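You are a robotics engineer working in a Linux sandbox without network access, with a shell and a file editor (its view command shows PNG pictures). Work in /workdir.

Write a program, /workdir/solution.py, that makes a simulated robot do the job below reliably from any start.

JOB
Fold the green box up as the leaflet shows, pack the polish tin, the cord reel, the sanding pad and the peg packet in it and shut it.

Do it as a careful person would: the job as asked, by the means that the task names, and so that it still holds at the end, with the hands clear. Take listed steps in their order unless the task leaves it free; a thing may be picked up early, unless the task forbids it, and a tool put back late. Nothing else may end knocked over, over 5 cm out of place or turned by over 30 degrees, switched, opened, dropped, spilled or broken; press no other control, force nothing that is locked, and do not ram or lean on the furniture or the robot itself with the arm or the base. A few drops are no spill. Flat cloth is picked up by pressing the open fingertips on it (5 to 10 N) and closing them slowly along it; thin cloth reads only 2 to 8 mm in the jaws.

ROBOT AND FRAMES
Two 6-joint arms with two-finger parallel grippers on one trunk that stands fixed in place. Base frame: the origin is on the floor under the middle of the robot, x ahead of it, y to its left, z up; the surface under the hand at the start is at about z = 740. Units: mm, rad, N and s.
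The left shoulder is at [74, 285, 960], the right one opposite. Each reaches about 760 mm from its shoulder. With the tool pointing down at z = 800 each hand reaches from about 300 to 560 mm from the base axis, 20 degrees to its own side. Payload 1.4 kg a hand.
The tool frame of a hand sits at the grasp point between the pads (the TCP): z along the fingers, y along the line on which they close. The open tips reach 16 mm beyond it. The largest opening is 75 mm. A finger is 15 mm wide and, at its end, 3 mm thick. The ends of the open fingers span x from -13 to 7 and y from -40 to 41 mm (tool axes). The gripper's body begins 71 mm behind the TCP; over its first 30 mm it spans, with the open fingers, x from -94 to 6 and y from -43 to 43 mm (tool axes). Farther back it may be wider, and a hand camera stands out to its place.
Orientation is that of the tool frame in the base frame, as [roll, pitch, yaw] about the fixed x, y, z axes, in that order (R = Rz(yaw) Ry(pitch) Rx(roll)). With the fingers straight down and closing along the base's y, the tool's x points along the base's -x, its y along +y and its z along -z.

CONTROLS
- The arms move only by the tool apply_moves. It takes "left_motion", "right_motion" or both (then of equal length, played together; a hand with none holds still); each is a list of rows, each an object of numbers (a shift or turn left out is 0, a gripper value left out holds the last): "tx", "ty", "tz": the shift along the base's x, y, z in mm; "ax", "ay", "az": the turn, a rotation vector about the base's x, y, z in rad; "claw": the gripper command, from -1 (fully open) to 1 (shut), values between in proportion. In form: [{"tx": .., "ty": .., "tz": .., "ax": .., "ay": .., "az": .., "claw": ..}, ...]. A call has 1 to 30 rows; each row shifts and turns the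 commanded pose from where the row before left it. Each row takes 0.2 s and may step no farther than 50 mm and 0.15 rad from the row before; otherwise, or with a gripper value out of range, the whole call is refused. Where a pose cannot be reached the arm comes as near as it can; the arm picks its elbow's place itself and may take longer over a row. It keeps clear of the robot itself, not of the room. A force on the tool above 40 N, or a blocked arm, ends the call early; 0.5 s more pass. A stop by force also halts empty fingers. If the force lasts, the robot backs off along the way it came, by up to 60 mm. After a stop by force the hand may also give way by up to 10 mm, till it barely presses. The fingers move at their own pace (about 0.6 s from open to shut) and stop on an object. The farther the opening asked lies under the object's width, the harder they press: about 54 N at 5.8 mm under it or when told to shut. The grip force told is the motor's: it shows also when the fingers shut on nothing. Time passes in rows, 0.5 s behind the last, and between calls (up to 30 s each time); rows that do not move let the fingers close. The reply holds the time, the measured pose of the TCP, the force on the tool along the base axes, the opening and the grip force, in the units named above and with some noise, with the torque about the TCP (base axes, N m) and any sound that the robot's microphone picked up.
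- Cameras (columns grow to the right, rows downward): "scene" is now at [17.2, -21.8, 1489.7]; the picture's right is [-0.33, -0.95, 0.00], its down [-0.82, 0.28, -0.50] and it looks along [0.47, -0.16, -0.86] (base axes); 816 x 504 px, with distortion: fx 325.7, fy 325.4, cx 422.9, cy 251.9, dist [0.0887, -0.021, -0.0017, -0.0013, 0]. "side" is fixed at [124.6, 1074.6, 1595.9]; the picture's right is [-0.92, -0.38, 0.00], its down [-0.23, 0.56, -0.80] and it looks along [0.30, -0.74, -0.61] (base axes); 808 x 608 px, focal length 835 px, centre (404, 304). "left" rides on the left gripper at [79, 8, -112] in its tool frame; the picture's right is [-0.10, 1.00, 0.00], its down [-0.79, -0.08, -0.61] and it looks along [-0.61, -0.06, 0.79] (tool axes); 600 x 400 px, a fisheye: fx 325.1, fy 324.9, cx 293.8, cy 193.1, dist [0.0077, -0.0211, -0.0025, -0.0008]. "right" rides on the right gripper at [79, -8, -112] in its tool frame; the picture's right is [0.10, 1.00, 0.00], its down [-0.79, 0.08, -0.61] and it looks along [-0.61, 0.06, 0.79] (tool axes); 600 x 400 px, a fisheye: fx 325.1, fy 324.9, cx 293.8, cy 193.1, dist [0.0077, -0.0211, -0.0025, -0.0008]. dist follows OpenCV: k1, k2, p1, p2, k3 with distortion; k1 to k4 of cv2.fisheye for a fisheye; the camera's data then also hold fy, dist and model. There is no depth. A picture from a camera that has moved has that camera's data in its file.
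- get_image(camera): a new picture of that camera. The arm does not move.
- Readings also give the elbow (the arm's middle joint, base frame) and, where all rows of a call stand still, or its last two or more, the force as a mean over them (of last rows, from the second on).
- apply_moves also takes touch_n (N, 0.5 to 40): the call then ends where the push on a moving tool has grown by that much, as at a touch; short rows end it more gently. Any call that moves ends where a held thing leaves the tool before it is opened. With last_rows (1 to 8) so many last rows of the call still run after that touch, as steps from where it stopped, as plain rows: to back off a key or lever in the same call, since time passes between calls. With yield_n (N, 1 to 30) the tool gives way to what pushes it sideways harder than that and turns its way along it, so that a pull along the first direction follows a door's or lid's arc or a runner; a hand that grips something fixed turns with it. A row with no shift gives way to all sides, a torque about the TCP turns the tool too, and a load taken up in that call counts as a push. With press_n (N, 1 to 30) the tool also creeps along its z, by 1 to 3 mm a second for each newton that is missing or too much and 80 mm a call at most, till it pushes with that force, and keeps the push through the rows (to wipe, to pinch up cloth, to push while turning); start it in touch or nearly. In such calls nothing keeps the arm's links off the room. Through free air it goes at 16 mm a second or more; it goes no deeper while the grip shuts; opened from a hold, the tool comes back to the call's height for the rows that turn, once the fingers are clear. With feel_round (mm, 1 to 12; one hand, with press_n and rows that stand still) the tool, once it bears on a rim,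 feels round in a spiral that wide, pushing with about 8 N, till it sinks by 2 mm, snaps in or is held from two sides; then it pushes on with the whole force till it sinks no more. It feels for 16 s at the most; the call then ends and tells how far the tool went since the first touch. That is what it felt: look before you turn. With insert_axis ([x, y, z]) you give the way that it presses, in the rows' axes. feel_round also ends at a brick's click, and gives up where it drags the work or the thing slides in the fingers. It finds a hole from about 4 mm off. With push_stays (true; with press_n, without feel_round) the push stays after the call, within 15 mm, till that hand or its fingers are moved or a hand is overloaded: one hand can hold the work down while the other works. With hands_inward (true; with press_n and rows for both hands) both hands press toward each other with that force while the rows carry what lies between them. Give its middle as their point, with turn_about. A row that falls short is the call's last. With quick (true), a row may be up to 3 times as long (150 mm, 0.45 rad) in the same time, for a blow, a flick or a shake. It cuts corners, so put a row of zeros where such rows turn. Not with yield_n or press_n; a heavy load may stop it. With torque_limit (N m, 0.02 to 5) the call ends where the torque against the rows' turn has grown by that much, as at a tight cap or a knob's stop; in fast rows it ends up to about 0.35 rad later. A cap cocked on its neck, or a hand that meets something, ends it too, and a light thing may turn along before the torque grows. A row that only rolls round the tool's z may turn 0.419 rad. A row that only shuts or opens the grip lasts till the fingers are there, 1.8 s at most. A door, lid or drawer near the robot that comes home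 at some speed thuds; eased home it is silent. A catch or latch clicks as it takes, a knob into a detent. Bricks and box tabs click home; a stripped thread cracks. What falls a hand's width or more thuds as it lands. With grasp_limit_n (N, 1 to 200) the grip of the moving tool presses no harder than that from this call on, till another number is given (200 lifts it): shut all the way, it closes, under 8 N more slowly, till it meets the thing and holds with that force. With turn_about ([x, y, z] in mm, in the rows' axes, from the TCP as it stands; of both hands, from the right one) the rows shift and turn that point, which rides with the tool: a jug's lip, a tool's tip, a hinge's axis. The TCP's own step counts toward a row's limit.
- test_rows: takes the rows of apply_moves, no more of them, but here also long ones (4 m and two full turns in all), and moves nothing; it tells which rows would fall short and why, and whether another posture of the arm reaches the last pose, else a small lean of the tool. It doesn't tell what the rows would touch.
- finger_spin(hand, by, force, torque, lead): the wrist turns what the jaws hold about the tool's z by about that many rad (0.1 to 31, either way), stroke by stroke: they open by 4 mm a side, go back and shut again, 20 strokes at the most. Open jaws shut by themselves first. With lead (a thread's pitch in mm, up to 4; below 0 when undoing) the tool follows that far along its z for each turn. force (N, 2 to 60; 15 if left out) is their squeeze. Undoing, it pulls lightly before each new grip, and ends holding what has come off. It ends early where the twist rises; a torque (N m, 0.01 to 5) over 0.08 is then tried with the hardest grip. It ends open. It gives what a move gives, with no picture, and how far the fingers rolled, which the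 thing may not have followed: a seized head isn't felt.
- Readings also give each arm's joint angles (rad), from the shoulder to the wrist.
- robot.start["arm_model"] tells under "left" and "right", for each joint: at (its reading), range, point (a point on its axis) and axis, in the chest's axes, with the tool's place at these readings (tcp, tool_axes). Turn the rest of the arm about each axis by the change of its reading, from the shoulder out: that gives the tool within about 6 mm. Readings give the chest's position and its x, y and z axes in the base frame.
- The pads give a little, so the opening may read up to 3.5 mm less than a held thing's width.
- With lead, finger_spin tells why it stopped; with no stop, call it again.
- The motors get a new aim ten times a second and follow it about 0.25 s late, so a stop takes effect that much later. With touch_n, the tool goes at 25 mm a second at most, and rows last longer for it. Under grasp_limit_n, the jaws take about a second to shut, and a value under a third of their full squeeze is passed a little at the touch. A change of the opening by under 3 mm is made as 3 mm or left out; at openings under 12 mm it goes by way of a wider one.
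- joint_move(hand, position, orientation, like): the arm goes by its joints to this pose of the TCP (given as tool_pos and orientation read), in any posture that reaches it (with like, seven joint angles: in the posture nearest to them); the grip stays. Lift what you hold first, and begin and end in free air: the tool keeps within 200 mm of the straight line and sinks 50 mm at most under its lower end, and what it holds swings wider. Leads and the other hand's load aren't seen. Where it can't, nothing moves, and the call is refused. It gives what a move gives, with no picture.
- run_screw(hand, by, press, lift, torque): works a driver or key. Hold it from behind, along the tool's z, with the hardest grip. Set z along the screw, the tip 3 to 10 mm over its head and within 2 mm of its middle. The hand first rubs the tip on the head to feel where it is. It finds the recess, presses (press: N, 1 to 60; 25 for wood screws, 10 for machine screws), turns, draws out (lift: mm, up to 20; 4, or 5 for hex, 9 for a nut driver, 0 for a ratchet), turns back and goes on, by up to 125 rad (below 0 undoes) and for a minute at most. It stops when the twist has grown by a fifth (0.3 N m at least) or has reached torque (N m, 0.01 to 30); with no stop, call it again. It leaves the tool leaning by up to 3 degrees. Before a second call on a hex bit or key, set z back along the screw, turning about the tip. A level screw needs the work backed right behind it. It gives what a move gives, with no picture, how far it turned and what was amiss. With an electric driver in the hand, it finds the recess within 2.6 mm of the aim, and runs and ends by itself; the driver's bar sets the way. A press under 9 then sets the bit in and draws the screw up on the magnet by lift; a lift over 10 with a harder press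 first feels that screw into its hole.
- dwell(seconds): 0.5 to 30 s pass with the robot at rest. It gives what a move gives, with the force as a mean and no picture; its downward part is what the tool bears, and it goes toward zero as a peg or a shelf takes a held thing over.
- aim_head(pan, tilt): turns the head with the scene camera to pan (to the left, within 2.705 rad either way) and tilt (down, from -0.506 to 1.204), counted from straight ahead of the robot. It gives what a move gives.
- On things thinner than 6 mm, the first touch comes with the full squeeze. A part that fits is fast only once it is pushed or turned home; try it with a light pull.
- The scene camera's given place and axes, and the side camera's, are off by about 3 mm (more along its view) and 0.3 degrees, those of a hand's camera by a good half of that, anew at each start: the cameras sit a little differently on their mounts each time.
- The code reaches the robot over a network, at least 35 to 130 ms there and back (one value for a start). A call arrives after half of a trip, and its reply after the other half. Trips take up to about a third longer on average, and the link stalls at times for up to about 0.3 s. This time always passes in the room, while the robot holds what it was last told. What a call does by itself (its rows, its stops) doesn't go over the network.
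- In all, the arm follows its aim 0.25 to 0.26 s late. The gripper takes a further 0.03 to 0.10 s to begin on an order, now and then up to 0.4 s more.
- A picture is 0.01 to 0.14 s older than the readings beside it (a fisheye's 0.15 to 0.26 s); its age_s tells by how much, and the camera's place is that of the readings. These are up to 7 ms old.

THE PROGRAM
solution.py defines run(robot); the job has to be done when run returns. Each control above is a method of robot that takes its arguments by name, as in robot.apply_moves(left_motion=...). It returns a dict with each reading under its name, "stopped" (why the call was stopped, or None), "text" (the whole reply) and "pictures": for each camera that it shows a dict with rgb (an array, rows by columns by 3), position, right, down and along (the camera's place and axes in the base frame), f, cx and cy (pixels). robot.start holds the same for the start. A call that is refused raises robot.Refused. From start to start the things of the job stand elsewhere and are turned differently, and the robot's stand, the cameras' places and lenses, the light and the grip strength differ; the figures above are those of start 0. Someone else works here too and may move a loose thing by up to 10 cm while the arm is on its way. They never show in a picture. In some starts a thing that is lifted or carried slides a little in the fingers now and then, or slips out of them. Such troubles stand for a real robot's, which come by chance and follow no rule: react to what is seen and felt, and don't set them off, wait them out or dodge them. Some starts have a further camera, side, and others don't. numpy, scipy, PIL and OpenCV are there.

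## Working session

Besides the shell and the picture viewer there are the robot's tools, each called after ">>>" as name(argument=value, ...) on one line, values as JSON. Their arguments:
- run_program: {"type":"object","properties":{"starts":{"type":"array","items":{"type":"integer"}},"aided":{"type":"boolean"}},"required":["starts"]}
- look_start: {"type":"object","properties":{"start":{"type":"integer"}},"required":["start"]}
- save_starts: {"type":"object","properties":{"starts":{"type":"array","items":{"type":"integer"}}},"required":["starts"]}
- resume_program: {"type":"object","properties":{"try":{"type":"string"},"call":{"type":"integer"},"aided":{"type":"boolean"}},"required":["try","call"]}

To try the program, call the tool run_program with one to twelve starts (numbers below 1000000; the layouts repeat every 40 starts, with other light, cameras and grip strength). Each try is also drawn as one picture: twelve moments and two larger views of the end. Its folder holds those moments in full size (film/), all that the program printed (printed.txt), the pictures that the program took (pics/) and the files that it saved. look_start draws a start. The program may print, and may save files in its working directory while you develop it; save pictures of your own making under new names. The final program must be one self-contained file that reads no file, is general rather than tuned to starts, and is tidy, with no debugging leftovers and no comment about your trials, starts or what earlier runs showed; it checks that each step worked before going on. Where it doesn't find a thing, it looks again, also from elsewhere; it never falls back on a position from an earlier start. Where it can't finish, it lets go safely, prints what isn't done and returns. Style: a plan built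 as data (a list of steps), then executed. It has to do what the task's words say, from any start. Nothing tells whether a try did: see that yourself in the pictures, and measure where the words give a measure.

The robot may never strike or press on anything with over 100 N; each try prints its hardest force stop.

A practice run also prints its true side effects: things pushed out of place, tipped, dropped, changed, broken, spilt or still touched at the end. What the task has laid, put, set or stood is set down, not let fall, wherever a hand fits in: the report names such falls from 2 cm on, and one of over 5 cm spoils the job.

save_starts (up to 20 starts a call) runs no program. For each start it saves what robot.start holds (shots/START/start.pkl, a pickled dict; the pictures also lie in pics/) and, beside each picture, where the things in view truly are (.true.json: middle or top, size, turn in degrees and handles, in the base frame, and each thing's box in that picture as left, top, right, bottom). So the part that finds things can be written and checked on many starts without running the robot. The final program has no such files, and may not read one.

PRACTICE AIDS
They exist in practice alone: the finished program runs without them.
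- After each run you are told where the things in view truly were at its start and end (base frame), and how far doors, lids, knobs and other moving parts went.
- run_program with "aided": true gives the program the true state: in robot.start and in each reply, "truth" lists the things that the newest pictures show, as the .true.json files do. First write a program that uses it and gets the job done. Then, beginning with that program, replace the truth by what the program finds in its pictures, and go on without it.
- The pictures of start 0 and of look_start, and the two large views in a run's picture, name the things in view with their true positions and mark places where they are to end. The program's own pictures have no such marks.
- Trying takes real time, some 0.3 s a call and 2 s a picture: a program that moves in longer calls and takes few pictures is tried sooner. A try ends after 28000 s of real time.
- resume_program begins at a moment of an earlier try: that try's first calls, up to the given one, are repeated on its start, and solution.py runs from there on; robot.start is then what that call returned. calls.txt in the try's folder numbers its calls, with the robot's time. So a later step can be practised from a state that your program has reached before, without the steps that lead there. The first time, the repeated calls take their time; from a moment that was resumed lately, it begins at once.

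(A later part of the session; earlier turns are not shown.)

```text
truly, at the start (base frame, mm): green box middle [478.0, 145.0, 741.0], turned 33.0 degrees; polish tin middle [526.0, -293.0, 750.0], turned 59.0 degrees; green box inside top [477.0, 146.0, 743.0], turned 33.0 degrees; cord reel middle [496.0, -125.0, 751.0], turned -90.0 degrees; sanding pad middle [407.0, -238.0, 750.0], turned -100.0 degrees; peg packet middle [729.0, -161.0, 750.0], turned -149.0 degrees; green box left back ear middle [325.0, 176.0, 741.0], turned to 0.0 degrees (shut 90.0, open 0.0); green box left side middle [385.0, 84.0, 741.0], turned to 0.0 degrees (shut 90.0, open 0.0); green box left lid wing middle [273.0, 273.0, 741.0], turned to 0.0 degrees (shut 90.0, open 0.0); green box left front ear middle [447.0, -10.0, 741.0], turned to -0.0 degrees (shut 90.0, open 0.0); green box back wall middle [417.0, 237.0, 741.0], turned to -0.0 degrees (shut 90.0, open 0.0); green box lid middle [359.0, 326.0, 741.0], turned to -0.0 degrees (shut 90.0, open 0.0); green box front wall middle [539.0, 52.0, 741.0], turned to -0.0 degrees (shut 90.0, open 0.0); green box wall top middle [554.0, 29.0, 741.0], turned to -0.0 degrees (shut 90.0, open 0.0); green box inner wall middle [569.0, 7.0, 741.0], turned to 0.0 degrees (shut 90.0, open 0.0); green box right back ear middle [510.0, 298.0, 741.0], turned to 0.0 degrees (shut 90.0, open 0.0)
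truly, at the end (base frame, mm): green box middle [398.0, 11.0, 741.0], turned 1.0 degrees; polish tin middle [358.0, 41.0, 753.0], turned 60.0 degrees; green box inside top [398.0, 12.0, 743.0], turned 1.0 degrees; cord reel middle [440.0, -26.0, 754.0], turned -90.0 degrees; sanding pad middle [431.0, 46.0, 753.0], turned -177.0 degrees; peg packet middle [368.0, -32.0, 753.0], turned -179.0 degrees; green box left back ear middle [336.0, 93.0, 766.0], turned to 89.4 degrees (shut 90.0, open 0.0); green box back wall middle [395.0, 98.0, 766.0], turned to 87.4 degrees (shut 90.0, open 0.0); green box left front ear middle [342.0, -74.0, 766.0], turned to 89.6 degrees (shut 90.0, open 0.0); green box wall top middle [400.0, -73.0, 789.0], turned to 92.4 degrees (shut 90.0, open 0.0); green work shorts middle [552.0, -664.0, 768.0], its own corners (two of the hem, then the upper outer ends) [[609.0, -610.0, 741.0], [590.0, -759.0, 741.0], [544.0, -699.0, 764.0], [487.0, -526.0, 742.0]], the middle of its top edge [555.0, -585.0, 766.0], 22% lying open; green box right back ear middle [455.0, 95.0, 765.0], turned to 89.5 degrees (shut 90.0, open 0.0); green box front wall middle [400.0, -76.0, 766.0], turned to 89.4 degrees (shut 90.0, open 0.0); green box inner wall middle [400.0, -69.0, 766.0], turned to 86.7 degrees (shut 90.0, open 0.0); green box lid flap middle [399.0, -65.0, 770.0], turned to 87.0 degrees (shut 90.0, open 0.0); green box right front ear middle [456.0, -71.0, 765.0], turned to 89.6 degrees (shut 90.0, open 0.0)
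truly, parts that move: green box left back ear turns from 90 (shut) to 0 (open) degrees: 0 at the start, -38.4 to 155.9 on the way, 89.4 at the end; green box left side turns from 90 (shut) to 0 (open) degrees: 0 at the start, 0 to 149.5 on the way, 89.6 at the end; green box left lid wing turns from 90 (shut) to 0 (open) degrees: 0 at the start, 0 to 165.5 on the way, 93.7 at the end; green box left front ear turns from 90 (shut) to 0 (open) degrees: -0 at the start, -38.5 to 147.2 on the way, 89.6 at the end; green box back wall turns from 90 (shut) to 0 (open) degrees: -0 at the start, -0.6 to 90.7 on the way, 87.4 at the end; green box lid turns from 90 (shut) to 0 (open) degrees: -0 at the start, -0.8 to 92.6 on the way, 92.6 at the end; green box front wall turns from 90 (shut) to 0 (open) degrees: -0 at the start, -0.3 to 90.5 on the way, 89.4 at the end; green box wall top turns from 90 (shut) to 0 (open) degrees: -0 at the start, -0 to 102.9 on the way, 92.4 at the end
0 s: find the blank
9 s: calibrate roughly
60 s: clear the way
108 s: raise one side
171 s: tow the blank to its place
192 s: calibrate
265 s: raise the other side
352 s: set the far side upright
394 s: set the near side upright
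459 s: fold the far back ear in
527 s: fold the near back ear in
570 s: fold the far front ear in
612 s: fold the near front ear in
654 s: raise the front wall
785 s: roll the inner wall over and lock it
879 s: raise the near wing
962 s: raise the far wing
1086 s: raise the tuck
1145 s: set the far wing upright
1188 s: set the near wing upright
1222 s: pack the cord reel
1254 s: pack the sanding pad
1279 s: pack the peg packet
1330 s: pack the polish tin
1362 s: shut the lid
1461 s: take the hands away
The box is folded, packed and shut.

start 202: the program ran to its end; ended at 1572 s after 860 calls; force stops 1, the hardest at 40 N; side effects: none; picture: runs/106_start202/film.png
truly, at the start (base frame, mm): green box middle [372.0, 109.0, 741.0], turned 8.0 degrees; polish tin middle [258.0, -118.0, 750.0], turned 171.0 degrees; green box inside top [372.0, 111.0, 743.0], turned 8.0 degrees; cord reel middle [398.0, -295.0, 751.0], turned 98.0 degrees; sanding pad middle [585.0, -111.0, 750.0], turned -108.0 degrees; peg packet middle [335.0, -171.0, 750.0], turned 76.0 degrees; green box left side middle [263.0, 93.0, 741.0], turned to 0.0 degrees (shut 90.0, open 0.0); green box left front ear middle [279.0, -18.0, 741.0], turned to -0.0 degrees (shut 90.0, open 0.0); green box left back ear middle [247.0, 203.0, 741.0], turned to 0.0 degrees (shut 90.0, open 0.0); green box inner wall middle [395.0, -54.0, 741.0], turned to 0.0 degrees (shut 90.0, open 0.0); green box front wall middle [388.0, -1.0, 741.0], turned to -0.0 degrees (shut 90.0, open 0.0); green box wall top middle [392.0, -28.0, 741.0], turned to -0.0 degrees (shut 90.0, open 0.0); green box back wall middle [357.0, 219.0, 741.0], turned to -0.0 degrees (shut 90.0, open 0.0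); green box right side middle [482.0, 125.0, 741.0], turned to 0.0 degrees (shut 90.0, open 0.0); green box left lid wing middle [242.0, 312.0, 741.0], turned to 0.0 degrees (shut 90.0, open 0.0); green box right front ear middle [497.0, 13.0, 741.0], turned to -0.0 degrees (shut 90.0, open 0.0)
truly, at the end (base frame, mm): green box middle [375.0, 10.0, 741.0], turned 2.0 degrees; polish tin middle [334.0, 42.0, 753.0], turned -126.0 degrees; green box inside top [375.0, 12.0, 743.0], turned 2.0 degrees; sanding pad middle [406.0, 52.0, 753.0], turned -175.0 degrees; peg packet middle [348.0, -29.0, 753.0], turned 3.0 degrees; green box left back ear middle [312.0, 91.0, 766.0], turned to 89.4 degrees (shut 90.0, open 0.0); green box back wall middle [372.0, 98.0, 766.0], turned to 87.4 degrees (shut 90.0, open 0.0); green work shorts middle [452.0, -714.0, 768.0], its own corners (two of the hem, then the upper outer ends) [[509.0, -660.0, 741.0], [490.0, -809.0, 741.0], [444.0, -749.0, 764.0], [387.0, -576.0, 742.0]], the middle of its top edge [455.0, -635.0, 766.0], 22% lying open; green box left front ear middle [321.0, -75.0, 766.0], turned to 89.6 degrees (shut 90.0, open 0.0); green box right back ear middle [431.0, 96.0, 766.0], turned to 89.4 degrees (shut 90.0, open 0.0); green box wall top middle [378.0, -73.0, 789.0], turned to 92.6 degrees (shut 90.0, open 0.0); green box front wall middle [379.0, -76.0, 766.0], turned to 89.4 degrees (shut 90.0, open 0.0); green box inner wall middle [378.0, -69.0, 766.0], turned to 86.6 degrees (shut 90.0, open 0.0); green box lid flap middle [378.0, -65.0, 771.0], turned to 87.2 degrees (shut 90.0, open 0.0); green box right front ear middle [436.0, -71.0, 766.0], turned to 89.6 degrees (shut 90.0, open 0.0); green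 box lid middle [375.0, 17.0, 790.0], turned to 92.4 degrees (shut 90.0, open 0.0)
truly, parts that move: green box left side turns from 90 (shut) to 0 (open) degrees: 0 at the start, 0 to 159.5 on the way, 89.9 at the end; green box left front ear turns from 90 (shut) to 0 (open) degrees: -0 at the start, -73.9 to 148.1 on the way, 89.6 at the end; green box left back ear turns from 90 (shut) to 0 (open) degrees: 0 at the start, -73.9 to 162.2 on the way, 89.4 at the end; green box inner wall turns from 90 (shut) to 0 (open) degrees: 0 at the start, -0.7 to 111.6 on the way, 86.6 at the end; green box front wall turns from 90 (shut) to 0 (open) degrees: -0 at the start, -0.2 to 90.5 on the way, 89.4 at the end; green box wall top turns from 90 (shut) to 0 (open) degrees: -0 at the start, -0 to 104.4 on the way, 92.6 at the end; green box back wall turns from 90 (shut) to 0 (open) degrees: -0 at the start, -0.5 to 90.6 on the way, 87.4 at the end; green box right side turns from 90 (shut) to 0 (open) degrees: 0 at the start, 0 to 160.2 on the way, 89.7 at the end
0 s: find the blank
8 s: calibrate roughly
60 s: clear the way
131 s: raise one side
258 s: tow the blank to its place
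278 s: calibrate
351 s: raise the other side
454 s: set the far side upright
495 s: set the near side upright
536 s: fold the far back ear in
579 s: fold the near back ear in
621 s: fold the far front ear in
662 s: fold the near front ear in
704 s: raise the front wall
791 s: roll the inner wall over and lock it
890 s:   the tabs have not clicked
984 s: raise the near wing
1150 s: raise the far wing
1230 s: raise the tuck
1284 s: set the far wing upright
1323 s: set the near wing upright
1357 s: pack the cord reel
1386 s: pack the sanding pad
1411 s: pack the peg packet
1436 s: pack the polish tin
1463 s: shut the lid
1556 s: take the hands away
The box is folded, packed and shut.

start 203: the program ran to its end; ended at 1443 s after 786 calls; force stops 0; side effects: none; picture: runs/106_start203/film.png
truly, at the start (base frame, mm): green box middle [389.0, 83.0, 741.0], turned 12.0 degrees; polish tin middle [288.0, -312.0, 750.0], turned -24.0 degrees; green box inside top [389.0, 85.0, 743.0], turned 12.0 degrees; cord reel middle [212.0, -73.0, 751.0], turned 159.0 degrees; sanding pad middle [358.0, -189.0, 750.0], turned 105.0 degrees; peg packet middle [473.0, -190.0, 750.0], turned 149.0 degrees; green box left side middle [281.0, 61.0, 741.0], turned to 0.0 degrees (shut 90.0, open 0.0); green box left front ear middle [303.0, -49.0, 741.0], turned to -0.0 degrees (shut 90.0, open 0.0); green box left back ear middle [258.0, 169.0, 741.0], turned to 0.0 degrees (shut 90.0, open 0.0); green box inner wall middle [422.0, -79.0, 741.0], turned to 0.0 degrees (shut 90.0, open 0.0); green box front wall middle [411.0, -25.0, 741.0], turned to -0.0 degrees (shut 90.0, open 0.0); green box wall top middle [417.0, -52.0, 741.0], turned to -0.0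 degrees (shut 90.0, open 0.0); green box back wall middle [366.0, 192.0, 741.0], turned to -0.0 degrees (shut 90.0, open 0.0); green box right side middle [497.0, 106.0, 741.0], turned to 0.0 degrees (shut 90.0, open 0.0); green box left lid wing middle [246.0, 278.0, 741.0], turned to 0.0 degrees (shut 90.0, open 0.0); green box right front ear middle [520.0, -5.0, 741.0], turned to -0.0 degrees (shut 90.0, open 0.0)
truly, at the end (base frame, mm): green box middle [378.0, 15.0, 741.0], turned -1.0 degrees; polish tin middle [334.0, 50.0, 753.0], turned 35.0 degrees; green box inside top [378.0, 17.0, 743.0], turned -1.0 degrees; cord reel middle [416.0, -20.0, 754.0], turned 158.0 degrees; sanding pad middle [409.0, 52.0, 753.0], turned -180.0 degrees; peg packet middle [347.0, -21.0, 753.0], turned 179.0 degrees; green work shorts middle [402.0, -714.0, 768.0], its own corners (two of the hem, then the upper outer ends) [[459.0, -660.0, 741.0], [440.0, -809.0, 741.0], [394.0, -749.0, 764.0], [337.0, -576.0, 742.0]], the middle of its top edge [405.0, -635.0, 766.0], 22% lying open; green box left back ear middle [320.0, 100.0, 765.0], turned to 89.4 degrees (shut 90.0, open 0.0); green box back wall middle [379.0, 103.0, 766.0], turned to 87.4 degrees (shut 90.0, open 0.0); green box left front ear middle [320.0, -67.0, 765.0], turned to 89.6 degrees (shut 90.0, open 0.0); green box wall top middle [377.0, -68.0, 789.0], turned to 92.3 degrees (shut 90.0, open 0.0); green box right back ear middle [438.0, 98.0, 765.0], turned to 89.5 degrees (shut 90.0, open 0.0); green box front wall middle [377.0, -72.0, 766.0], turned to 89.4 degrees (shut 90.0, open 0.0); green box inner wall middle [377.0, -64.0, 766.0], turned to 86.8 degrees (shut 90.0, open 0.0); green box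 lid flap middle [377.0, -60.0, 771.0], turned to 87.2 degrees (shut 90.0, open 0.0); green box right front ear middle [434.0, -69.0, 765.0], turned to 89.6 degrees (shut 90.0, open 0.0)
truly, parts that move: green box left side turns from 90 (shut) to 0 (open) degrees: 0 at the start, 0 to 159.2 on the way, 90.4 at the end; green box left front ear turns from 90 (shut) to 0 (open) degrees: -0 at the start, -73 to 148.9 on the way, 89.6 at the end; green box left back ear turns from 90 (shut) to 0 (open) degrees: 0 at the start, -73 to 159.4 on the way, 89.4 at the end; green box inner wall turns from 90 (shut) to 0 (open) degrees: 0 at the start, -0.5 to 112.9 on the way, 86.8 at the end; green box front wall turns from 90 (shut) to 0 (open) degrees: -0 at the start, -0.2 to 90.5 on the way, 89.4 at the end; green box wall top turns from 90 (shut) to 0 (open) degrees: -0 at the start, -0 to 103.5 on the way, 92.3 at the end; green box back wall turns from 90 (shut) to 0 (open) degrees: -0 at the start, -0.1 to 90.8 on the way, 87.4 at the end; green box right side turns from 90 (shut) to 0 (open) degrees: 0 at the start, 0 to 160.4 on the way, 91.1 at the end
0 s: find the blank
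9 s: calibrate roughly
66 s: clear the way
105 s:   the fingers do not get down beside the sanding pad
154 s: raise one side
218 s: tow the blank to its place
237 s: calibrate
310 s: raise the other side
377 s: set the far side upright
420 s: set the near side upright
504 s: fold the far back ear in
548 s: fold the near back ear in
591 s: fold the far front ear in
634 s: fold the near front ear in
699 s: raise the front wall
829 s: roll the inner wall over and lock it
924 s: raise the near wing
988 s: raise the far wing
1069 s: raise the tuck
1130 s: set the far wing upright
1175 s: set the near wing upright
1210 s: pack the cord reel
1239 s: pack the sanding pad
1266 s: pack the peg packet
1298 s: pack the polish tin
1331 s: shut the lid
1427 s: take the hands away
The box is folded, packed and shut.

start 204: the program ran to its end; ended at 1571 s after 854 calls; force stops 0; side effects: none; picture: runs/106_start204/film.png
truly, at the start (base frame, mm): green box middle [446.0, 99.0, 741.0], turned 24.0 degrees; polish tin middle [434.0, -201.0, 750.0], turned -57.0 degrees; green box inside top [445.0, 101.0, 743.0], turned 24.0 degrees; cord reel middle [648.0, -217.0, 751.0], turned -11.0 degrees; sanding pad middle [558.0, -149.0, 750.0], turned -65.0 degrees; peg packet middle [492.0, -350.0, 750.0], turned 159.0 degrees; green box left side middle [345.0, 55.0, 741.0], turned to 0.0 degrees (shut 90.0, open 0.0); green box left back ear middle [301.0, 156.0, 741.0], turned to 0.0 degrees (shut 90.0, open 0.0); green box back wall middle [402.0, 201.0, 741.0], turned to -0.0 degrees (shut 90.0, open 0.0); green box left front ear middle [390.0, -48.0, 741.0], turned to -0.0 degrees (shut 90.0, open 0.0); green box front wall middle [490.0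, -2.0, 741.0], turned to -0.0 degrees (shut 90.0, open 0.0); green box left lid wing middle [266.0, 260.0, 741.0], turned to 0.0 degrees (shut 90.0, open 0.0); green box wall top middle [501.0, -27.0, 741.0], turned to -0.0 degrees (shut 90.0, open 0.0); green box inner wall middle [512.0, -52.0, 741.0], turned to -0.0 degrees (shut 90.0, open 0.0); green box lid middle [359.0, 297.0, 741.0], turned to -0.0 degrees (shut 90.0, open 0.0); green box right side middle [547.0, 144.0, 741.0], turned to 0.0 degrees (shut 90.0, open 0.0)
truly, at the end (base frame, mm): green box middle [398.0, 7.0, 741.0], turned 1.0 degrees; polish tin middle [355.0, 41.0, 753.0], turned -56.0 degrees; green box inside top [398.0, 8.0, 743.0], turned 1.0 degrees; cord reel middle [435.0, -28.0, 754.0], turned -10.0 degrees; sanding pad middle [426.0, 44.0, 753.0], turned 1.0 degrees; peg packet middle [364.0, -32.0, 753.0], turned -179.0 degrees; green box left back ear middle [337.0, 89.0, 766.0], turned to 89.4 degrees (shut 90.0, open 0.0); green box back wall middle [397.0, 94.0, 766.0], turned to 87.4 degrees (shut 90.0, open 0.0); green box left front ear middle [342.0, -78.0, 766.0], turned to 89.6 degrees (shut 90.0, open 0.0); green box wall top middle [399.0, -77.0, 789.0], turned to 92.8 degrees (shut 90.0, open 0.0); green box front wall middle [399.0, -80.0, 766.0], turned to 89.4 degrees (shut 90.0, open 0.0); green box inner wall middle [399.0, -73.0, 766.0], turned to 86.3 degrees (shut 90.0, open 0.0); green box lid flap middle [399.0, -69.0, 771.0], turned to 87.2 degrees (shut 90.0, open 0.0); green box right back ear middle [456.0, 91.0, 766.0], turned to 89.6 degrees (shut 90.0, open 0.0); green box right front ear middle [457.0, -76.0, 766.0], turned to 89.6 degrees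 (shut 90.0, open 0.0); green work shorts middle [552.0, -714.0, 768.0], its own corners (two of the hem, then the upper outer ends) [[609.0, -660.0, 741.0], [590.0, -809.0, 741.0], [544.0, -749.0, 764.0], [487.0, -576.0, 742.0]], the middle of its top edge [555.0, -635.0, 766.0], 22% lying open
truly, parts that move: green box left side turns from 90 (shut) to 0 (open) degrees: 0 at the start, 0 to 160 on the way, 89.9 at the end; green box left back ear turns from 90 (shut) to 0 (open) degrees: 0 at the start, -75.8 to 155.6 on the way, 89.4 at the end; green box back wall turns from 90 (shut) to 0 (open) degrees: -0 at the start, -0.5 to 90.7 on the way, 87.4 at the end; green box left front ear turns from 90 (shut) to 0 (open) degrees: -0 at the start, -75.8 to 151.9 on the way, 89.6 at the end; green box front wall turns from 90 (shut) to 0 (open) degrees: -0 at the start, -0.2 to 90.5 on the way, 89.4 at the end; green box left lid wing turns from 90 (shut) to 0 (open) degrees: 0 at the start, 0 to 172 on the way, 101.5 at the end; green box wall top turns from 90 (shut) to 0 (open) degrees: -0 at the start, -0 to 104.7 on the way, 92.8 at the end; green box inner wall turns from 90 (shut) to 0 (open) degrees: -0 at the start, -1.1 to 110.2 on the way, 86.3 at the end
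0 s: find the blank
8 s: calibrate roughly
66 s: clear the way
131 s: raise one side
188 s: tow the blank to its place
205 s: calibrate
276 s: raise the other side
360 s: set the far side upright
400 s: set the near side upright
481 s: fold the far back ear in
563 s: fold the near back ear in
627 s: fold the far front ear in
668 s: fold the near front ear in
710 s: raise the front wall
799 s: roll the inner wall over and lock it
894 s: raise the near wing
1010 s: raise the far wing
1163 s: raise the tuck
1217 s: set the far wing upright
1275 s: set the near wing upright
1342 s: pack the cord reel
1372 s: pack the sanding pad
1398 s: pack the peg packet
1429 s: pack the polish tin
1464 s: shut the lid
1556 s: take the hands away
The box is folded, packed and shut.

start 205: the program ran to its end; ended at 1407 s after 779 calls; force stops 0; side effects: none; picture: runs/106_start205/film.png
truly, at the start (base frame, mm): green box middle [301.0, 270.0, 741.0], turned -10.0 degrees; polish tin middle [435.0, -77.0, 750.0], turned 142.0 degrees; green box inside top [301.0, 272.0, 743.0], turned -10.0 degrees; cord reel middle [338.0, -93.0, 751.0], turned -70.0 degrees; sanding pad middle [286.0, 9.0, 750.0], turned -18.0 degrees; peg packet middle [385.0, -195.0, 750.0], turned 112.0 degrees; green box right side middle [410.0, 252.0, 741.0], turned to 0.0 degrees (shut 90.0, open 0.0); green box right back ear middle [428.0, 360.0, 741.0], turned to 0.0 degrees (shut 90.0, open 0.0); green box back wall middle [319.0, 379.0, 741.0], turned to -0.0 degrees (shut 90.0, open 0.0); green box right front ear middle [391.0, 141.0, 741.0], turned to -0.0 degrees (shut 90.0, open 0.0); green box front wall middle [282.0, 161.0, 741.0], turned to -0.0 degrees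 (shut 90.0, open 0.0); green box inner wall middle [273.0, 107.0, 741.0], turned to 0.0 degrees (shut 90.0, open 0.0); green box wall top middle [277.0, 134.0, 741.0], turned to -0.0 degrees (shut 90.0, open 0.0); green box left side middle [192.0, 289.0, 741.0], turned to 0.0 degrees (shut 90.0, open 0.0); box leaflet middle [610.0, 349.0, 873.0], turned -103.0 degrees; green box left back ear middle [210.0, 397.0, 741.0], turned to 0.0 degrees (shut 90.0, open 0.0)
truly, at the end (base frame, mm): green box middle [382.0, 10.0, 741.0], turned 3.0 degrees; polish tin middle [567.0, -391.0, 750.0], turned 141.0 degrees; green box inside top [382.0, 11.0, 743.0], turned 3.0 degrees; cord reel middle [420.0, -23.0, 754.0], turned 23.0 degrees; sanding pad middle [411.0, 45.0, 753.0], turned -178.0 degrees; peg packet middle [357.0, -30.0, 753.0], turned -178.0 degrees; green box lid flap middle [369.0, 316.0, 759.0], turned to 63.4 degrees (shut 90.0, open 0.0); green work shorts middle [402.0, -514.0, 768.0], its own corners (two of the hem, then the upper outer ends) [[459.0, -460.0, 741.0], [440.0, -609.0, 741.0], [394.0, -548.0, 764.0], [337.0, -376.0, 742.0]], the middle of its top edge [406.0, -435.0, 766.0], 22% lying open; green box left lid wing middle [294.0, 225.0, 760.0], turned to 98.9 degrees (shut 90.0, open 0.0); green box lid middle [373.0, 226.0, 742.0], turned to -0.0 degrees (shut 90.0, open 0.0); green box right lid wing middle [454.0, 233.0, 760.0], turned to 93.1 degrees (shut 90.0, open 0.0); green box back wall middle [378.0, 120.0, 741.0], turned to 0.0 degrees (shut 90.0, open 0.0); green box left back ear middle [320.0, 89.0, 765.0], turned to 92.2 degrees (shut 90.0, open 0.0); box leaflet middle [638.0, 345.0, 873.0], turned -97.0 degrees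; green box left front ear middle [329.0, -76.0, 765.0], turned to 89.6 degrees (shut 90.0, open 0.0); green box wall top middle [386.0, -74.0, 789.0], turned to 92.9 degrees (shut 90.0, open 0.0)
truly, parts that move: green box right side turns from 90 (shut) to 0 (open) degrees: 0 at the start, 0 to 160.3 on the way, 89.9 at the end; green box right back ear turns from 90 (shut) to 0 (open) degrees: 0 at the start, -76.4 to 165.6 on the way, 95.6 at the end; green box back wall turns from 90 (shut) to 0 (open) degrees: -0 at the start, -0.8 to 1 on the way, 0 at the end; green box right front ear turns from 90 (shut) to 0 (open) degrees: -0 at the start, -76.5 to 151.2 on the way, 89.6 at the end; green box front wall turns from 90 (shut) to 0 (open) degrees: -0 at the start, -0.2 to 90.5 on the way, 89.4 at the end; green box inner wall turns from 90 (shut) to 0 (open) degrees: 0 at the start, -0.8 to 111 on the way, 86.2 at the end; green box wall top turns from 90 (shut) to 0 (open) degrees: -0 at the start, -0 to 105.2 on the way, 92.9 at the end; green box left side turns from 90 (shut) to 0 (open) degrees: 0 at the start, 0 to 158.3 on the way, 90.5 at the end
0 s: find the blank
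10 s: calibrate roughly
65 s: clear the way
165 s: raise one side
228 s: tow the blank to its place
251 s: calibrate
326 s: raise the other side
414 s: set the far side upright
455 s: set the near side upright
560 s: fold the far back ear in
602 s: fold the near back ear in
643 s: fold the far front ear in
685 s: fold the near front ear in
728 s: raise the front wall
853 s: roll the inner wall over and lock it
959 s: raise the near wing
1059 s: raise the far wing
1133 s: raise the tuck
1190 s: set the far wing upright
1232 s: set the near wing upright
1267 s: pack the cord reel
1304 s: pack the sanding pad
1333 s: pack the peg packet
1357 s:   the peg packet is out of reach
1364 s:   the peg packet is out of reach
1369 s:   the peg packet is out of reach
1375 s:   the peg packet is out of reach
1381 s:   the peg packet is out of reach
1387 s:   the peg packet is out of reach
1394 s:   the peg packet is out of reach
1401 s:   the peg packet is out of reach
Stopped: the peg packet is out of reach. Not done: pack the peg packet; pack the polish tin; shut the lid; take the hands away

start 206: the program ran to its end; ended at 1382 s after 829 calls; force stops 2, the hardest at 40 N; side effects: none; picture: runs/106_start206/film.png
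truly, at the start (base frame, mm): green box middle [383.0, 77.0, 741.0], turned 28.0 degrees; polish tin middle [250.0, -130.0, 750.0], turned 57.0 degrees; green box inside top [382.0, 78.0, 743.0], turned 28.0 degrees; cord reel middle [215.0, -272.0, 751.0], turned -100.0 degrees; sanding pad middle [416.0, -280.0, 750.0], turned 69.0 degrees; peg packet middle [334.0, -245.0, 750.0], turned -111.0 degrees; green box left side middle [285.0, 25.0, 741.0], turned to 0.0 degrees (shut 90.0, open 0.0); green box left back ear middle [233.0, 122.0, 741.0], turned to 0.0 degrees (shut 90.0, open 0.0); green box left front ear middle [338.0, -74.0, 741.0], turned to -0.0 degrees (shut 90.0, open 0.0); green box back wall middle [331.0, 174.0, 741.0], turned to -0.0 degrees (shut 90.0, open 0.0); green box front wall middle [435.0, -21.0, 741.0], turned to -0.0 degrees (shut 90.0, open 0.0); green box wall top middle [448.0, -45.0, 741.0], turned to -0.0 degrees (shut 90.0, open 0.0); green box inner wall middle [460.0, -69.0, 741.0], turned to 0.0 degrees (shut 90.0, open 0.0); green box left lid wing middle [191.0, 223.0, 741.0], turned to 0.0 degrees (shut 90.0, open 0.0); green box right side middle [480.0, 129.0, 741.0], turned to 0.0 degrees (shut 90.0, open 0.0); green box lid middle [281.0, 268.0, 741.0], turned to 0.0 degrees (shut 90.0, open 0.0)
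truly, at the end (base frame, mm): green box middle [376.0, 6.0, 741.0], turned 0.0 degrees; polish tin middle [331.0, 37.0, 753.0], turned 120.0 degrees; green box inside top [376.0, 7.0, 743.0], turned 0.0 degrees; cord reel middle [412.0, -29.0, 754.0], turned -69.0 degrees; sanding pad middle [407.0, 41.0, 753.0], turned 3.0 degrees; peg packet middle [348.0, -34.0, 753.0], turned -180.0 degrees; green work shorts middle [402.0, -664.0, 768.0], its own corners (two of the hem, then the upper outer ends) [[459.0, -610.0, 741.0], [440.0, -759.0, 741.0], [394.0, -699.0, 764.0], [337.0, -526.0, 742.0]], the middle of its top edge [405.0, -585.0, 766.0], 22% lying open; green box left back ear middle [316.0, 89.0, 765.0], turned to 89.4 degrees (shut 90.0, open 0.0); green box back wall middle [375.0, 93.0, 766.0], turned to 87.4 degrees (shut 90.0, open 0.0); green box left front ear middle [319.0, -78.0, 765.0], turned to 89.6 degrees (shut 90.0, open 0.0); green box wall top middle [376.0, -78.0, 789.0], turned to 92.5 degrees (shut 90.0, open 0.0); green box front wall middle [376.0, -81.0, 766.0], turned to 89.4 degrees (shut 90.0, open 0.0); green box inner wall middle [376.0, -74.0, 766.0], turned to 86.6 degrees (shut 90.0, open 0.0); green box lid flap middle [376.0, -70.0, 769.0], turned to 86.7 degrees (shut 90.0, open 0.0); green box right back ear middle [435.0, 89.0, 765.0], turned to 89.4 degrees (shut 90.0, open 0.0); green box right front ear middle [433.0, -77.0, 766.0], turned to 89.6 degrees (shut 90.0, open 0.0)
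truly, parts that move: green box left side turns from 90 (shut) to 0 (open) degrees: 0 at the start, 0 to 160.3 on the way, 90.4 at the end; green box left back ear turns from 90 (shut) to 0 (open) degrees: 0 at the start, -76.5 to 158.5 on the way, 89.4 at the end; green box left front ear turns from 90 (shut) to 0 (open) degrees: -0 at the start, -76.6 to 145.1 on the way, 89.6 at the end; green box back wall turns from 90 (shut) to 0 (open) degrees: -0 at the start, -0.3 to 90.6 on the way, 87.4 at the end; green box front wall turns from 90 (shut) to 0 (open) degrees: -0 at the start, -0.2 to 90.5 on the way, 89.4 at the end; green box wall top turns from 90 (shut) to 0 (open) degrees: -0 at the start, -0 to 103.5 on the way, 92.5 at the end; green box inner wall turns from 90 (shut) to 0 (open) degrees: 0 at the start, -0.5 to 111.8 on the way, 86.6 at the end; green box left lid wing turns from 90 (shut) to 0 (open) degrees: 0 at the start, 0 to 172 on the way, 98.1 at the end
0 s: find the blank
8 s: calibrate roughly
63 s: clear the way
130 s: raise one side
189 s: tow the blank to its place
217 s: calibrate
289 s: raise the other side
357 s: set the far side upright
399 s: set the near side upright
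439 s: fold the far back ear in
481 s: fold the near back ear in
522 s: fold the far front ear in
587 s: fold the near front ear in
629 s: raise the front wall
718 s: roll the inner wall over and lock it
809 s: raise the near wing
906 s: raise the far wing
983 s: raise the tuck
1041 s: set the far wing upright
1098 s: set the near wing upright
1131 s: pack the cord reel
1193 s: pack the sanding pad
1221 s: pack the peg packet
1245 s: pack the polish tin
1271 s: shut the lid
1367 s: take the hands away
The box is folded, packed and shut.

start 207: the program ran to its end; ended at 1569 s after 836 calls; force stops 0; side effects: none; picture: runs/106_start207/film.png
truly, at the start (base frame, mm): green box middle [526.0, 235.0, 741.0], turned 20.0 degrees; polish tin middle [445.0, -45.0, 750.0], turned -152.0 degrees; green box inside top [525.0, 237.0, 743.0], turned 20.0 degrees; cord reel middle [365.0, -15.0, 751.0], turned -171.0 degrees; sanding pad middle [579.0, -74.0, 750.0], turned -37.0 degrees; peg packet middle [649.0, -225.0, 750.0], turned 85.0 degrees; green box left side middle [422.0, 198.0, 741.0], turned to 0.0 degrees (shut 90.0, open 0.0); green box left back ear middle [385.0, 302.0, 741.0], turned to 0.0 degrees (shut 90.0, open 0.0); green box left front ear middle [460.0, 92.0, 741.0], turned to -0.0 degrees (shut 90.0, open 0.0); green work shorts middle [552.0, -564.0, 768.0], its own corners (two of the hem, then the upper outer ends) [[609.0, -509.0, 741.0], [590.0, -659.0, 741.0], [544.0, -598.0, 764.0], [487.0, -426.0, 742.0]], the middle of its top edge [556.0, -485.0, 766.0], 22% lying open; green box left lid wing middle [358.0, 408.0, 741.0], turned to 0.0 degrees (shut 90.0, open 0.0); green box back wall middle [489.0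, 340.0, 741.0], turned to -0.0 degrees (shut 90.0, open 0.0); green box front wall middle [563.0, 131.0, 741.0], turned to -0.0 degrees (shut 90.0, open 0.0); green box wall top middle [572.0, 105.0, 741.0], turned to -0.0 degrees (shut 90.0, open 0.0); green box lid middle [453.0, 439.0, 741.0], turned to 0.0 degrees (shut 90.0, open 0.0); green box inner wall middle [581.0, 80.0, 741.0], turned to 0.0 degrees (shut 90.0, open 0.0)
truly, at the end (base frame, mm): green box middle [398.0, 9.0, 741.0], turned 3.0 degrees; polish tin middle [356.0, 35.0, 753.0], turned -147.0 degrees; green box inside top [398.0, 10.0, 743.0], turned 3.0 degrees; sanding pad middle [423.0, 44.0, 753.0], turned 5.0 degrees; peg packet middle [369.0, -36.0, 753.0], turned 2.0 degrees; green work shorts middle [552.0, -564.0, 768.0], its own corners (two of the hem, then the upper outer ends) [[609.0, -509.0, 741.0], [590.0, -659.0, 741.0], [544.0, -598.0, 764.0], [487.0, -426.0, 742.0]], the middle of its top edge [556.0, -485.0, 766.0], 22% lying open; green box left back ear middle [335.0, 89.0, 765.0], turned to 89.5 degrees (shut 90.0, open 0.0); green box back wall middle [394.0, 96.0, 766.0], turned to 87.4 degrees (shut 90.0, open 0.0); green box left front ear middle [346.0, -77.0, 765.0], turned to 89.6 degrees (shut 90.0, open 0.0); green box wall top middle [402.0, -75.0, 789.0], turned to 92.9 degrees (shut 90.0, open 0.0); green box front wall middle [402.0, -78.0, 766.0], turned to 89.4 degrees (shut 90.0, open 0.0); green box right back ear middle [453.0, 95.0, 766.0], turned to 89.4 degrees (shut 90.0, open 0.0); green box inner wall middle [402.0, -71.0, 766.0], turned to 86.2 degrees (shut 90.0, open 0.0); green box lid flap middle [402.0, -67.0, 770.0], turned to 87.1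 degrees (shut 90.0, open 0.0); green box right front ear middle [459.0, -72.0, 766.0], turned to 89.6 degrees (shut 90.0, open 0.0); green box left lid wing middle [319.0, 9.0, 771.0], turned to 99.1 degrees (shut 90.0, open 0.0)
truly, parts that move: green box left side turns from 90 (shut) to 0 (open) degrees: 0 at the start, 0 to 159.7 on the way, 91.3 at the end; green box left back ear turns from 90 (shut) to 0 (open) degrees: 0 at the start, -74.4 to 156.6 on the way, 89.5 at the end; green box left front ear turns from 90 (shut) to 0 (open) degrees: -0 at the start, -74.4 to 147.3 on the way, 89.6 at the end; green box left lid wing turns from 90 (shut) to 0 (open) degrees: 0 at the start, 0 to 172 on the way, 99.1 at the end; green box back wall turns from 90 (shut) to 0 (open) degrees: -0 at the start, -0.4 to 90.6 on the way, 87.4 at the end; green box front wall turns from 90 (shut) to 0 (open) degrees: -0 at the start, -0.2 to 90.5 on the way, 89.4 at the end; green box wall top turns from 90 (shut) to 0 (open) degrees: -0 at the start, -0 to 105 on the way, 92.9 at the end; green box lid turns from 90 (shut) to 0 (open) degrees: 0 at the start, -0.7 to 92.4 on the way, 92.4 at the end
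0 s: find the blank
7 s: calibrate roughly
61 s: clear the way
132 s: raise one side
193 s: tow the blank to its place
214 s: calibrate
290 s: raise the other side
390 s: set the far side upright
450 s: set the near side upright
490 s: fold the far back ear in
531 s: fold the near back ear in
572 s: fold the far front ear in
637 s: fold the near front ear in
702 s: raise the front wall
826 s: roll the inner wall over and lock it
925 s: raise the near wing
1042 s: raise the far wing
1198 s: raise the tuck
1252 s: set the far wing upright
1293 s: set the near wing upright
1328 s: pack the cord reel
1357 s: pack the sanding pad
1382 s: pack the peg packet
1431 s: pack the polish tin
1457 s: shut the lid
1554 s: take the hands away
The box is folded, packed and shut.

start 208: the program ran to its end; ended at 1334 s after 731 calls; force stops 1, the hardest at 40 N; side effects: none; picture: runs/106_start208/film.png
truly, at the start (base frame, mm): green box middle [384.0, -27.0, 741.0], turned 3.0 degrees; polish tin middle [382.0, -287.0, 750.0], turned 178.0 degrees; green box inside top [384.0, -25.0, 743.0], turned 3.0 degrees; cord reel middle [547.0, -278.0, 751.0], turned 79.0 degrees; sanding pad middle [291.0, -368.0, 750.0], turned -25.0 degrees; peg packet middle [245.0, -227.0, 750.0], turned 78.0 degrees; green box left side middle [274.0, -33.0, 741.0], turned to 0.0 degrees (shut 90.0, open 0.0); green box left back ear middle [269.0, 78.0, 741.0], turned to 0.0 degrees (shut 90.0, open 0.0); green box left front ear middle [280.0, -145.0, 741.0], turned to -0.0 degrees (shut 90.0, open 0.0); green box back wall middle [379.0, 84.0, 741.0], turned to -0.0 degrees (shut 90.0, open 0.0); green box front wall middle [390.0, -138.0, 741.0], turned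 to -0.0 degrees (shut 90.0, open 0.0); green box inner wall middle [393.0, -192.0, 741.0], turned to 0.0 degrees (shut 90.0, open 0.0); green box wall top middle [391.0, -165.0, 741.0], turned to -0.0 degrees (shut 90.0, open 0.0); green box left lid wing middle [273.0, 187.0, 741.0], turned to 0.0 degrees (shut 90.0, open 0.0); green box right side middle [495.0, -22.0, 741.0], turned to 0.0 degrees (shut 90.0, open 0.0); green box lid middle [374.0, 189.0, 741.0], turned to 0.0 degrees (shut 90.0, open 0.0)
truly, at the end (base frame, mm): green box middle [372.0, 20.0, 741.0], turned 1.0 degrees; polish tin middle [330.0, 52.0, 753.0], turned 179.0 degrees; green box inside top [372.0, 21.0, 743.0], turned 1.0 degrees; cord reel middle [410.0, -15.0, 754.0], turned 80.0 degrees; peg packet middle [341.0, -17.0, 753.0], turned 1.0 degrees; green box left back ear middle [310.0, 102.0, 766.0], turned to 89.4 degrees (shut 90.0, open 0.0); green box back wall middle [370.0, 107.0, 766.0], turned to 87.4 degrees (shut 90.0, open 0.0); green work shorts middle [452.0, -714.0, 768.0], its own corners (two of the hem, then the upper outer ends) [[509.0, -660.0, 741.0], [490.0, -809.0, 741.0], [444.0, -749.0, 764.0], [387.0, -576.0, 742.0]], the middle of its top edge [455.0, -635.0, 766.0], 22% lying open; green box right back ear middle [429.0, 105.0, 765.0], turned to 89.5 degrees (shut 90.0, open 0.0); green box left front ear middle [316.0, -65.0, 766.0], turned to 89.6 degrees (shut 90.0, open 0.0); green box wall top middle [374.0, -64.0, 789.0], turned to 93.4 degrees (shut 90.0, open 0.0); green box front wall middle [374.0, -67.0, 766.0], turned to 89.4 degrees (shut 90.0, open 0.0); green box inner wall middle [374.0, -60.0, 765.0], turned to 85.7 degrees (shut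 90.0, open 0.0); green box lid flap middle [373.0, -55.0, 769.0], turned to 86.8 degrees (shut 90.0, open 0.0); green box right front ear middle [431.0, -62.0, 765.0], turned to 89.6 degrees (shut 90.0, open 0.0); green box left lid wing middle [293.0, 22.0, 771.0], turned to 98.5 degrees (shut 90.0, open 0.0)
truly, parts that move: green box left side turns from 90 (shut) to 0 (open) degrees: 0 at the start, 0 to 159 on the way, 89.6 at the end; green box left back ear turns from 90 (shut) to 0 (open) degrees: 0 at the start, -71.8 to 159.4 on the way, 89.4 at the end; green box left front ear turns from 90 (shut) to 0 (open) degrees: -0 at the start, -71.8 to 148.7 on the way, 89.6 at the end; green box back wall turns from 90 (shut) to 0 (open) degrees: -0 at the start, -0.2 to 90.7 on the way, 87.4 at the end; green box front wall turns from 90 (shut) to 0 (open) degrees: -0 at the start, -0.2 to 90.5 on the way, 89.4 at the end; green box inner wall turns from 90 (shut) to 0 (open) degrees: 0 at the start, -0.2 to 110.1 on the way, 85.7 at the end; green box wall top turns from 90 (shut) to 0 (open) degrees: -0 at the start, -0 to 103.7 on the way, 93.4 at the end; green box left lid wing turns from 90 (shut) to 0 (open) degrees: 0 at the start, 0 to 172 on the way, 98.5 at the end
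0 s: find the blank
8 s: calibrate roughly
62 s: clear the way
86 s: raise one side
147 s: tow the blank to its place
165 s: calibrate
234 s: raise the other side
317 s: set the far side upright
379 s: set the near side upright
420 s: fold the far back ear in
461 s: fold the near back ear in
502 s: fold the far front ear in
542 s: fold the near front ear in
606 s: raise the front wall
729 s: roll the inner wall over and lock it
825 s: raise the near wing
913 s: raise the far wing
988 s: raise the tuck
1048 s: set the far wing upright
1087 s: set the near wing upright
1121 s: pack the cord reel
1151 s: pack the sanding pad
1177 s: pack the peg packet
1204 s: pack the polish tin
1228 s: shut the lid
1320 s: take the hands away
The box is folded, packed and shut.

start 209: the program ran to its end; ended at 1560 s after 833 calls; force stops 1, the hardest at 40 N; side effects: none; picture: runs/106_start209/film.png
truly, at the start (base frame, mm): green box middle [405.0, 183.0, 741.0], turned 17.0 degrees; polish tin middle [364.0, -248.0, 750.0], turned -107.0 degrees; green box inside top [405.0, 185.0, 743.0], turned 17.0 degrees; cord reel middle [383.0, -131.0, 751.0], turned 84.0 degrees; sanding pad middle [291.0, -177.0, 750.0], turned 2.0 degrees; peg packet middle [470.0, -260.0, 750.0], turned -71.0 degrees; green box left side middle [299.0, 151.0, 741.0], turned to 0.0 degrees (shut 90.0, open 0.0); green box left front ear middle [332.0, 44.0, 741.0], turned to -0.0 degrees (shut 90.0, open 0.0); green box front wall middle [437.0, 77.0, 741.0], turned to -0.0 degrees (shut 90.0, open 0.0); green box left back ear middle [267.0, 257.0, 741.0], turned to 0.0 degrees (shut 90.0, open 0.0); green box wall top middle [445.0, 51.0, 741.0], turned to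 -0.0 degrees (shut 90.0, open 0.0); green box back wall middle [373.0, 289.0, 741.0], turned to -0.0 degrees (shut 90.0, open 0.0); green box inner wall middle [453.0, 25.0, 741.0], turned to 0.0 degrees (shut 90.0, open 0.0); green box right side middle [511.0, 216.0, 741.0], turned to 0.0 degrees (shut 90.0, open 0.0); green box right front ear middle [543.0, 108.0, 741.0], turned to -0.0 degrees (shut 90.0, open 0.0); green box left lid wing middle [245.0, 364.0, 741.0], turned to 0.0 degrees (shut 90.0, open 0.0)
truly, at the end (base frame, mm): green box middle [379.0, 16.0, 741.0], turned 7.0 degrees; polish tin middle [339.0, 46.0, 753.0], turned -98.0 degrees; green box inside top [379.0, 17.0, 743.0], turned 7.0 degrees; cord reel middle [423.0, -15.0, 754.0], turned 89.0 degrees; sanding pad middle [405.0, 55.0, 753.0], turned 5.0 degrees; peg packet middle [355.0, -26.0, 753.0], turned 7.0 degrees; green work shorts middle [452.0, -614.0, 768.0], its own corners (two of the hem, then the upper outer ends) [[509.0, -560.0, 741.0], [490.0, -709.0, 741.0], [444.0, -649.0, 764.0], [387.0, -476.0, 742.0]], the middle of its top edge [455.0, -535.0, 766.0], 22% lying open; green box back wall middle [369.0, 103.0, 766.0], turned to 87.4 degrees (shut 90.0, open 0.0); green box left back ear middle [310.0, 91.0, 765.0], turned to 89.4 degrees (shut 90.0, open 0.0); green box right back ear middle [428.0, 105.0, 766.0], turned to 89.4 degrees (shut 90.0, open 0.0); green box left front ear middle [332.0, -74.0, 765.0], turned to 89.6 degrees (shut 90.0, open 0.0); green box wall top middle [389.0, -67.0, 789.0], turned to 92.4 degrees (shut 90.0, open 0.0); green box front wall middle [389.0, -71.0, 766.0], turned to 89.4 degrees (shut 90.0, open 0.0); green box inner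 wall middle [388.0, -64.0, 766.0], turned to 86.7 degrees (shut 90.0, open 0.0); green box lid flap middle [388.0, -59.0, 769.0], turned to 86.7 degrees (shut 90.0, open 0.0); green box lid middle [378.0, 23.0, 789.0], turned to 92.9 degrees (shut 90.0, open 0.0)
truly, parts that move: green box left side turns from 90 (shut) to 0 (open) degrees: 0 at the start, 0 to 159.6 on the way, 90.1 at the end; green box left front ear turns from 90 (shut) to 0 (open) degrees: -0 at the start, -74.2 to 150.9 on the way, 89.6 at the end; green box front wall turns from 90 (shut) to 0 (open) degrees: -0 at the start, -0.2 to 90.5 on the way, 89.4 at the end; green box left back ear turns from 90 (shut) to 0 (open) degrees: 0 at the start, -74.2 to 156.7 on the way, 89.4 at the end; green box wall top turns from 90 (shut) to 0 (open) degrees: -0 at the start, -0 to 108.1 on the way, 92.4 at the end; green box back wall turns from 90 (shut) to 0 (open) degrees: -0 at the start, -0.4 to 90.6 on the way, 87.4 at the end; green box inner wall turns from 90 (shut) to 0 (open) degrees: 0 at the start, -0.4 to 111.7 on the way, 86.7 at the end; green box right side turns from 90 (shut) to 0 (open) degrees: 0 at the start, 0 to 160.3 on the way, 89.8 at the end
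0 s: find the blank
8 s: calibrate roughly
62 s: clear the way
152 s: raise one side
210 s: tow the blank to its place
232 s: calibrate
307 s: raise the other side
402 s: set the far side upright
443 s: set the near side upright
486 s: fold the far back ear in
528 s: fold the near back ear in
570 s: fold the far front ear in
612 s: fold the near front ear in
654 s: raise the front wall
743 s: roll the inner wall over and lock it
844 s:   the tabs have not clicked
949 s: raise the near wing
1066 s: raise the far wing
1205 s: raise the tuck
1263 s: set the far wing upright
1301 s: set the near wing upright
1336 s: pack the cord reel
1367 s: pack the sanding pad
1394 s: pack the peg packet
1420 s: pack the polish tin
1448 s: shut the lid
1545 s: take the hands away
The box is folded, packed and shut.

start 210: the program ran to its end; ended at 1411 s after 768 calls; force stops 0; side effects: none; picture: runs/106_start210/film.png
truly, at the start (base frame, mm): green box middle [390.0, 202.0, 741.0], turned 34.0 degrees; polish tin middle [468.0, -122.0, 750.0], turned 16.0 degrees; green box inside top [389.0, 203.0, 743.0], turned 34.0 degrees; cord reel middle [533.0, -21.0, 751.0], turned -89.0 degrees; sanding pad middle [536.0, -206.0, 750.0], turned -151.0 degrees; peg packet middle [385.0, -238.0, 750.0], turned 121.0 degrees; green box left side middle [298.0, 140.0, 741.0], turned to 0.0 degrees (shut 90.0, open 0.0); green box left front ear middle [361.0, 47.0, 741.0], turned to -0.0 degrees (shut 90.0, open 0.0); green box left back ear middle [237.0, 231.0, 741.0], turned to 0.0 degrees (shut 90.0, open 0.0); green box front wall middle [452.0, 110.0, 741.0], turned to -0.0 degrees (shut 90.0, open 0.0); green box wall top middle [467.0, 88.0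, 741.0], turned to -0.0 degrees (shut 90.0, open 0.0); green box inner wall middle [482.0, 65.0, 741.0], turned to -0.0 degrees (shut 90.0, open 0.0); green box back wall middle [328.0, 294.0, 741.0], turned to -0.0 degrees (shut 90.0, open 0.0); green box left lid wing middle [183.0, 327.0, 741.0], turned to 0.0 degrees (shut 90.0, open 0.0); green box right side middle [481.0, 264.0, 741.0], turned to 0.0 degrees (shut 90.0, open 0.0); green box right front ear middle [544.0, 171.0, 741.0], turned to -0.0 degrees (shut 90.0, open 0.0)
truly, at the end (base frame, mm): green box middle [393.0, 10.0, 741.0], turned 2.0 degrees; polish tin middle [356.0, 41.0, 753.0], turned 18.0 degrees; green box inside top [393.0, 11.0, 743.0], turned 2.0 degrees; cord reel middle [435.0, -25.0, 754.0], turned -85.0 degrees; sanding pad middle [426.0, 46.0, 753.0], turned -175.0 degrees; peg packet middle [367.0, -31.0, 753.0], turned -179.0 degrees; green work shorts middle [502.0, -614.0, 768.0], its own corners (two of the hem, then the upper outer ends) [[559.0, -560.0, 741.0], [540.0, -709.0, 741.0], [494.0, -649.0, 764.0], [437.0, -476.0, 742.0]], the middle of its top edge [505.0, -535.0, 766.0], 22% lying open; green box left back ear middle [332.0, 91.0, 765.0], turned to 89.4 degrees (shut 90.0, open 0.0); green box back wall middle [391.0, 97.0, 766.0], turned to 87.3 degrees (shut 90.0, open 0.0); green box left front ear middle [339.0, -76.0, 765.0], turned to 89.6 degrees (shut 90.0, open 0.0); green box wall top middle [396.0, -74.0, 789.0], turned to 92.2 degrees (shut 90.0, open 0.0); green box front wall middle [396.0, -77.0, 766.0], turned to 89.4 degrees (shut 90.0, open 0.0); green box right back ear middle [450.0, 95.0, 765.0], turned to 89.4 degrees (shut 90.0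, open 0.0); green box inner wall middle [396.0, -70.0, 766.0], turned to 87.0 degrees (shut 90.0, open 0.0); green box lid flap middle [396.0, -66.0, 771.0], turned to 87.2 degrees (shut 90.0, open 0.0); green box right front ear middle [453.0, -72.0, 765.0], turned to 89.6 degrees (shut 90.0, open 0.0)
truly, parts that move: green box left side turns from 90 (shut) to 0 (open) degrees: 0 at the start, 0 to 158.9 on the way, 90.6 at the end; green box left front ear turns from 90 (shut) to 0 (open) degrees: -0 at the start, -71.8 to 147.5 on the way, 89.6 at the end; green box left back ear turns from 90 (shut) to 0 (open) degrees: 0 at the start, -71.8 to 161 on the way, 89.4 at the end; green box front wall turns from 90 (shut) to 0 (open) degrees: -0 at the start, -0.2 to 90.5 on the way, 89.4 at the end; green box wall top turns from 90 (shut) to 0 (open) degrees: -0 at the start, -0 to 103.9 on the way, 92.2 at the end; green box inner wall turns from 90 (shut) to 0 (open) degrees: -0 at the start, -0.5 to 112.9 on the way, 87 at the end; green box back wall turns from 90 (shut) to 0 (open) degrees: -0 at the start, -0.7 to 90.6 on the way, 87.3 at the end; green box left lid wing turns from 90 (shut) to 0 (open) degrees: 0 at the start, 0 to 161.3 on the way, 91.5 at the end
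0 s: find the blank
9 s: calibrate roughly
63 s: clear the way
154 s: raise one side
213 s: tow the blank to its place
243 s: calibrate
313 s: raise the other side
379 s: set the far side upright
420 s: set the near side upright
460 s: fold the far back ear in
501 s: fold the near back ear in
542 s: fold the far front ear in
583 s: fold the near front ear in
625 s: raise the front wall
749 s: roll the inner wall over and lock it
850 s: raise the near wing
930 s: raise the far wing
1068 s: raise the tuck
1124 s: set the far wing upright
1161 s: set the near wing upright
1194 s: pack the cord reel
1226 s: pack the sanding pad
1251 s: pack the peg packet
1275 s: pack the polish tin
1302 s: shut the lid
1396 s: take the hands away
The box is folded, packed and shut.
```

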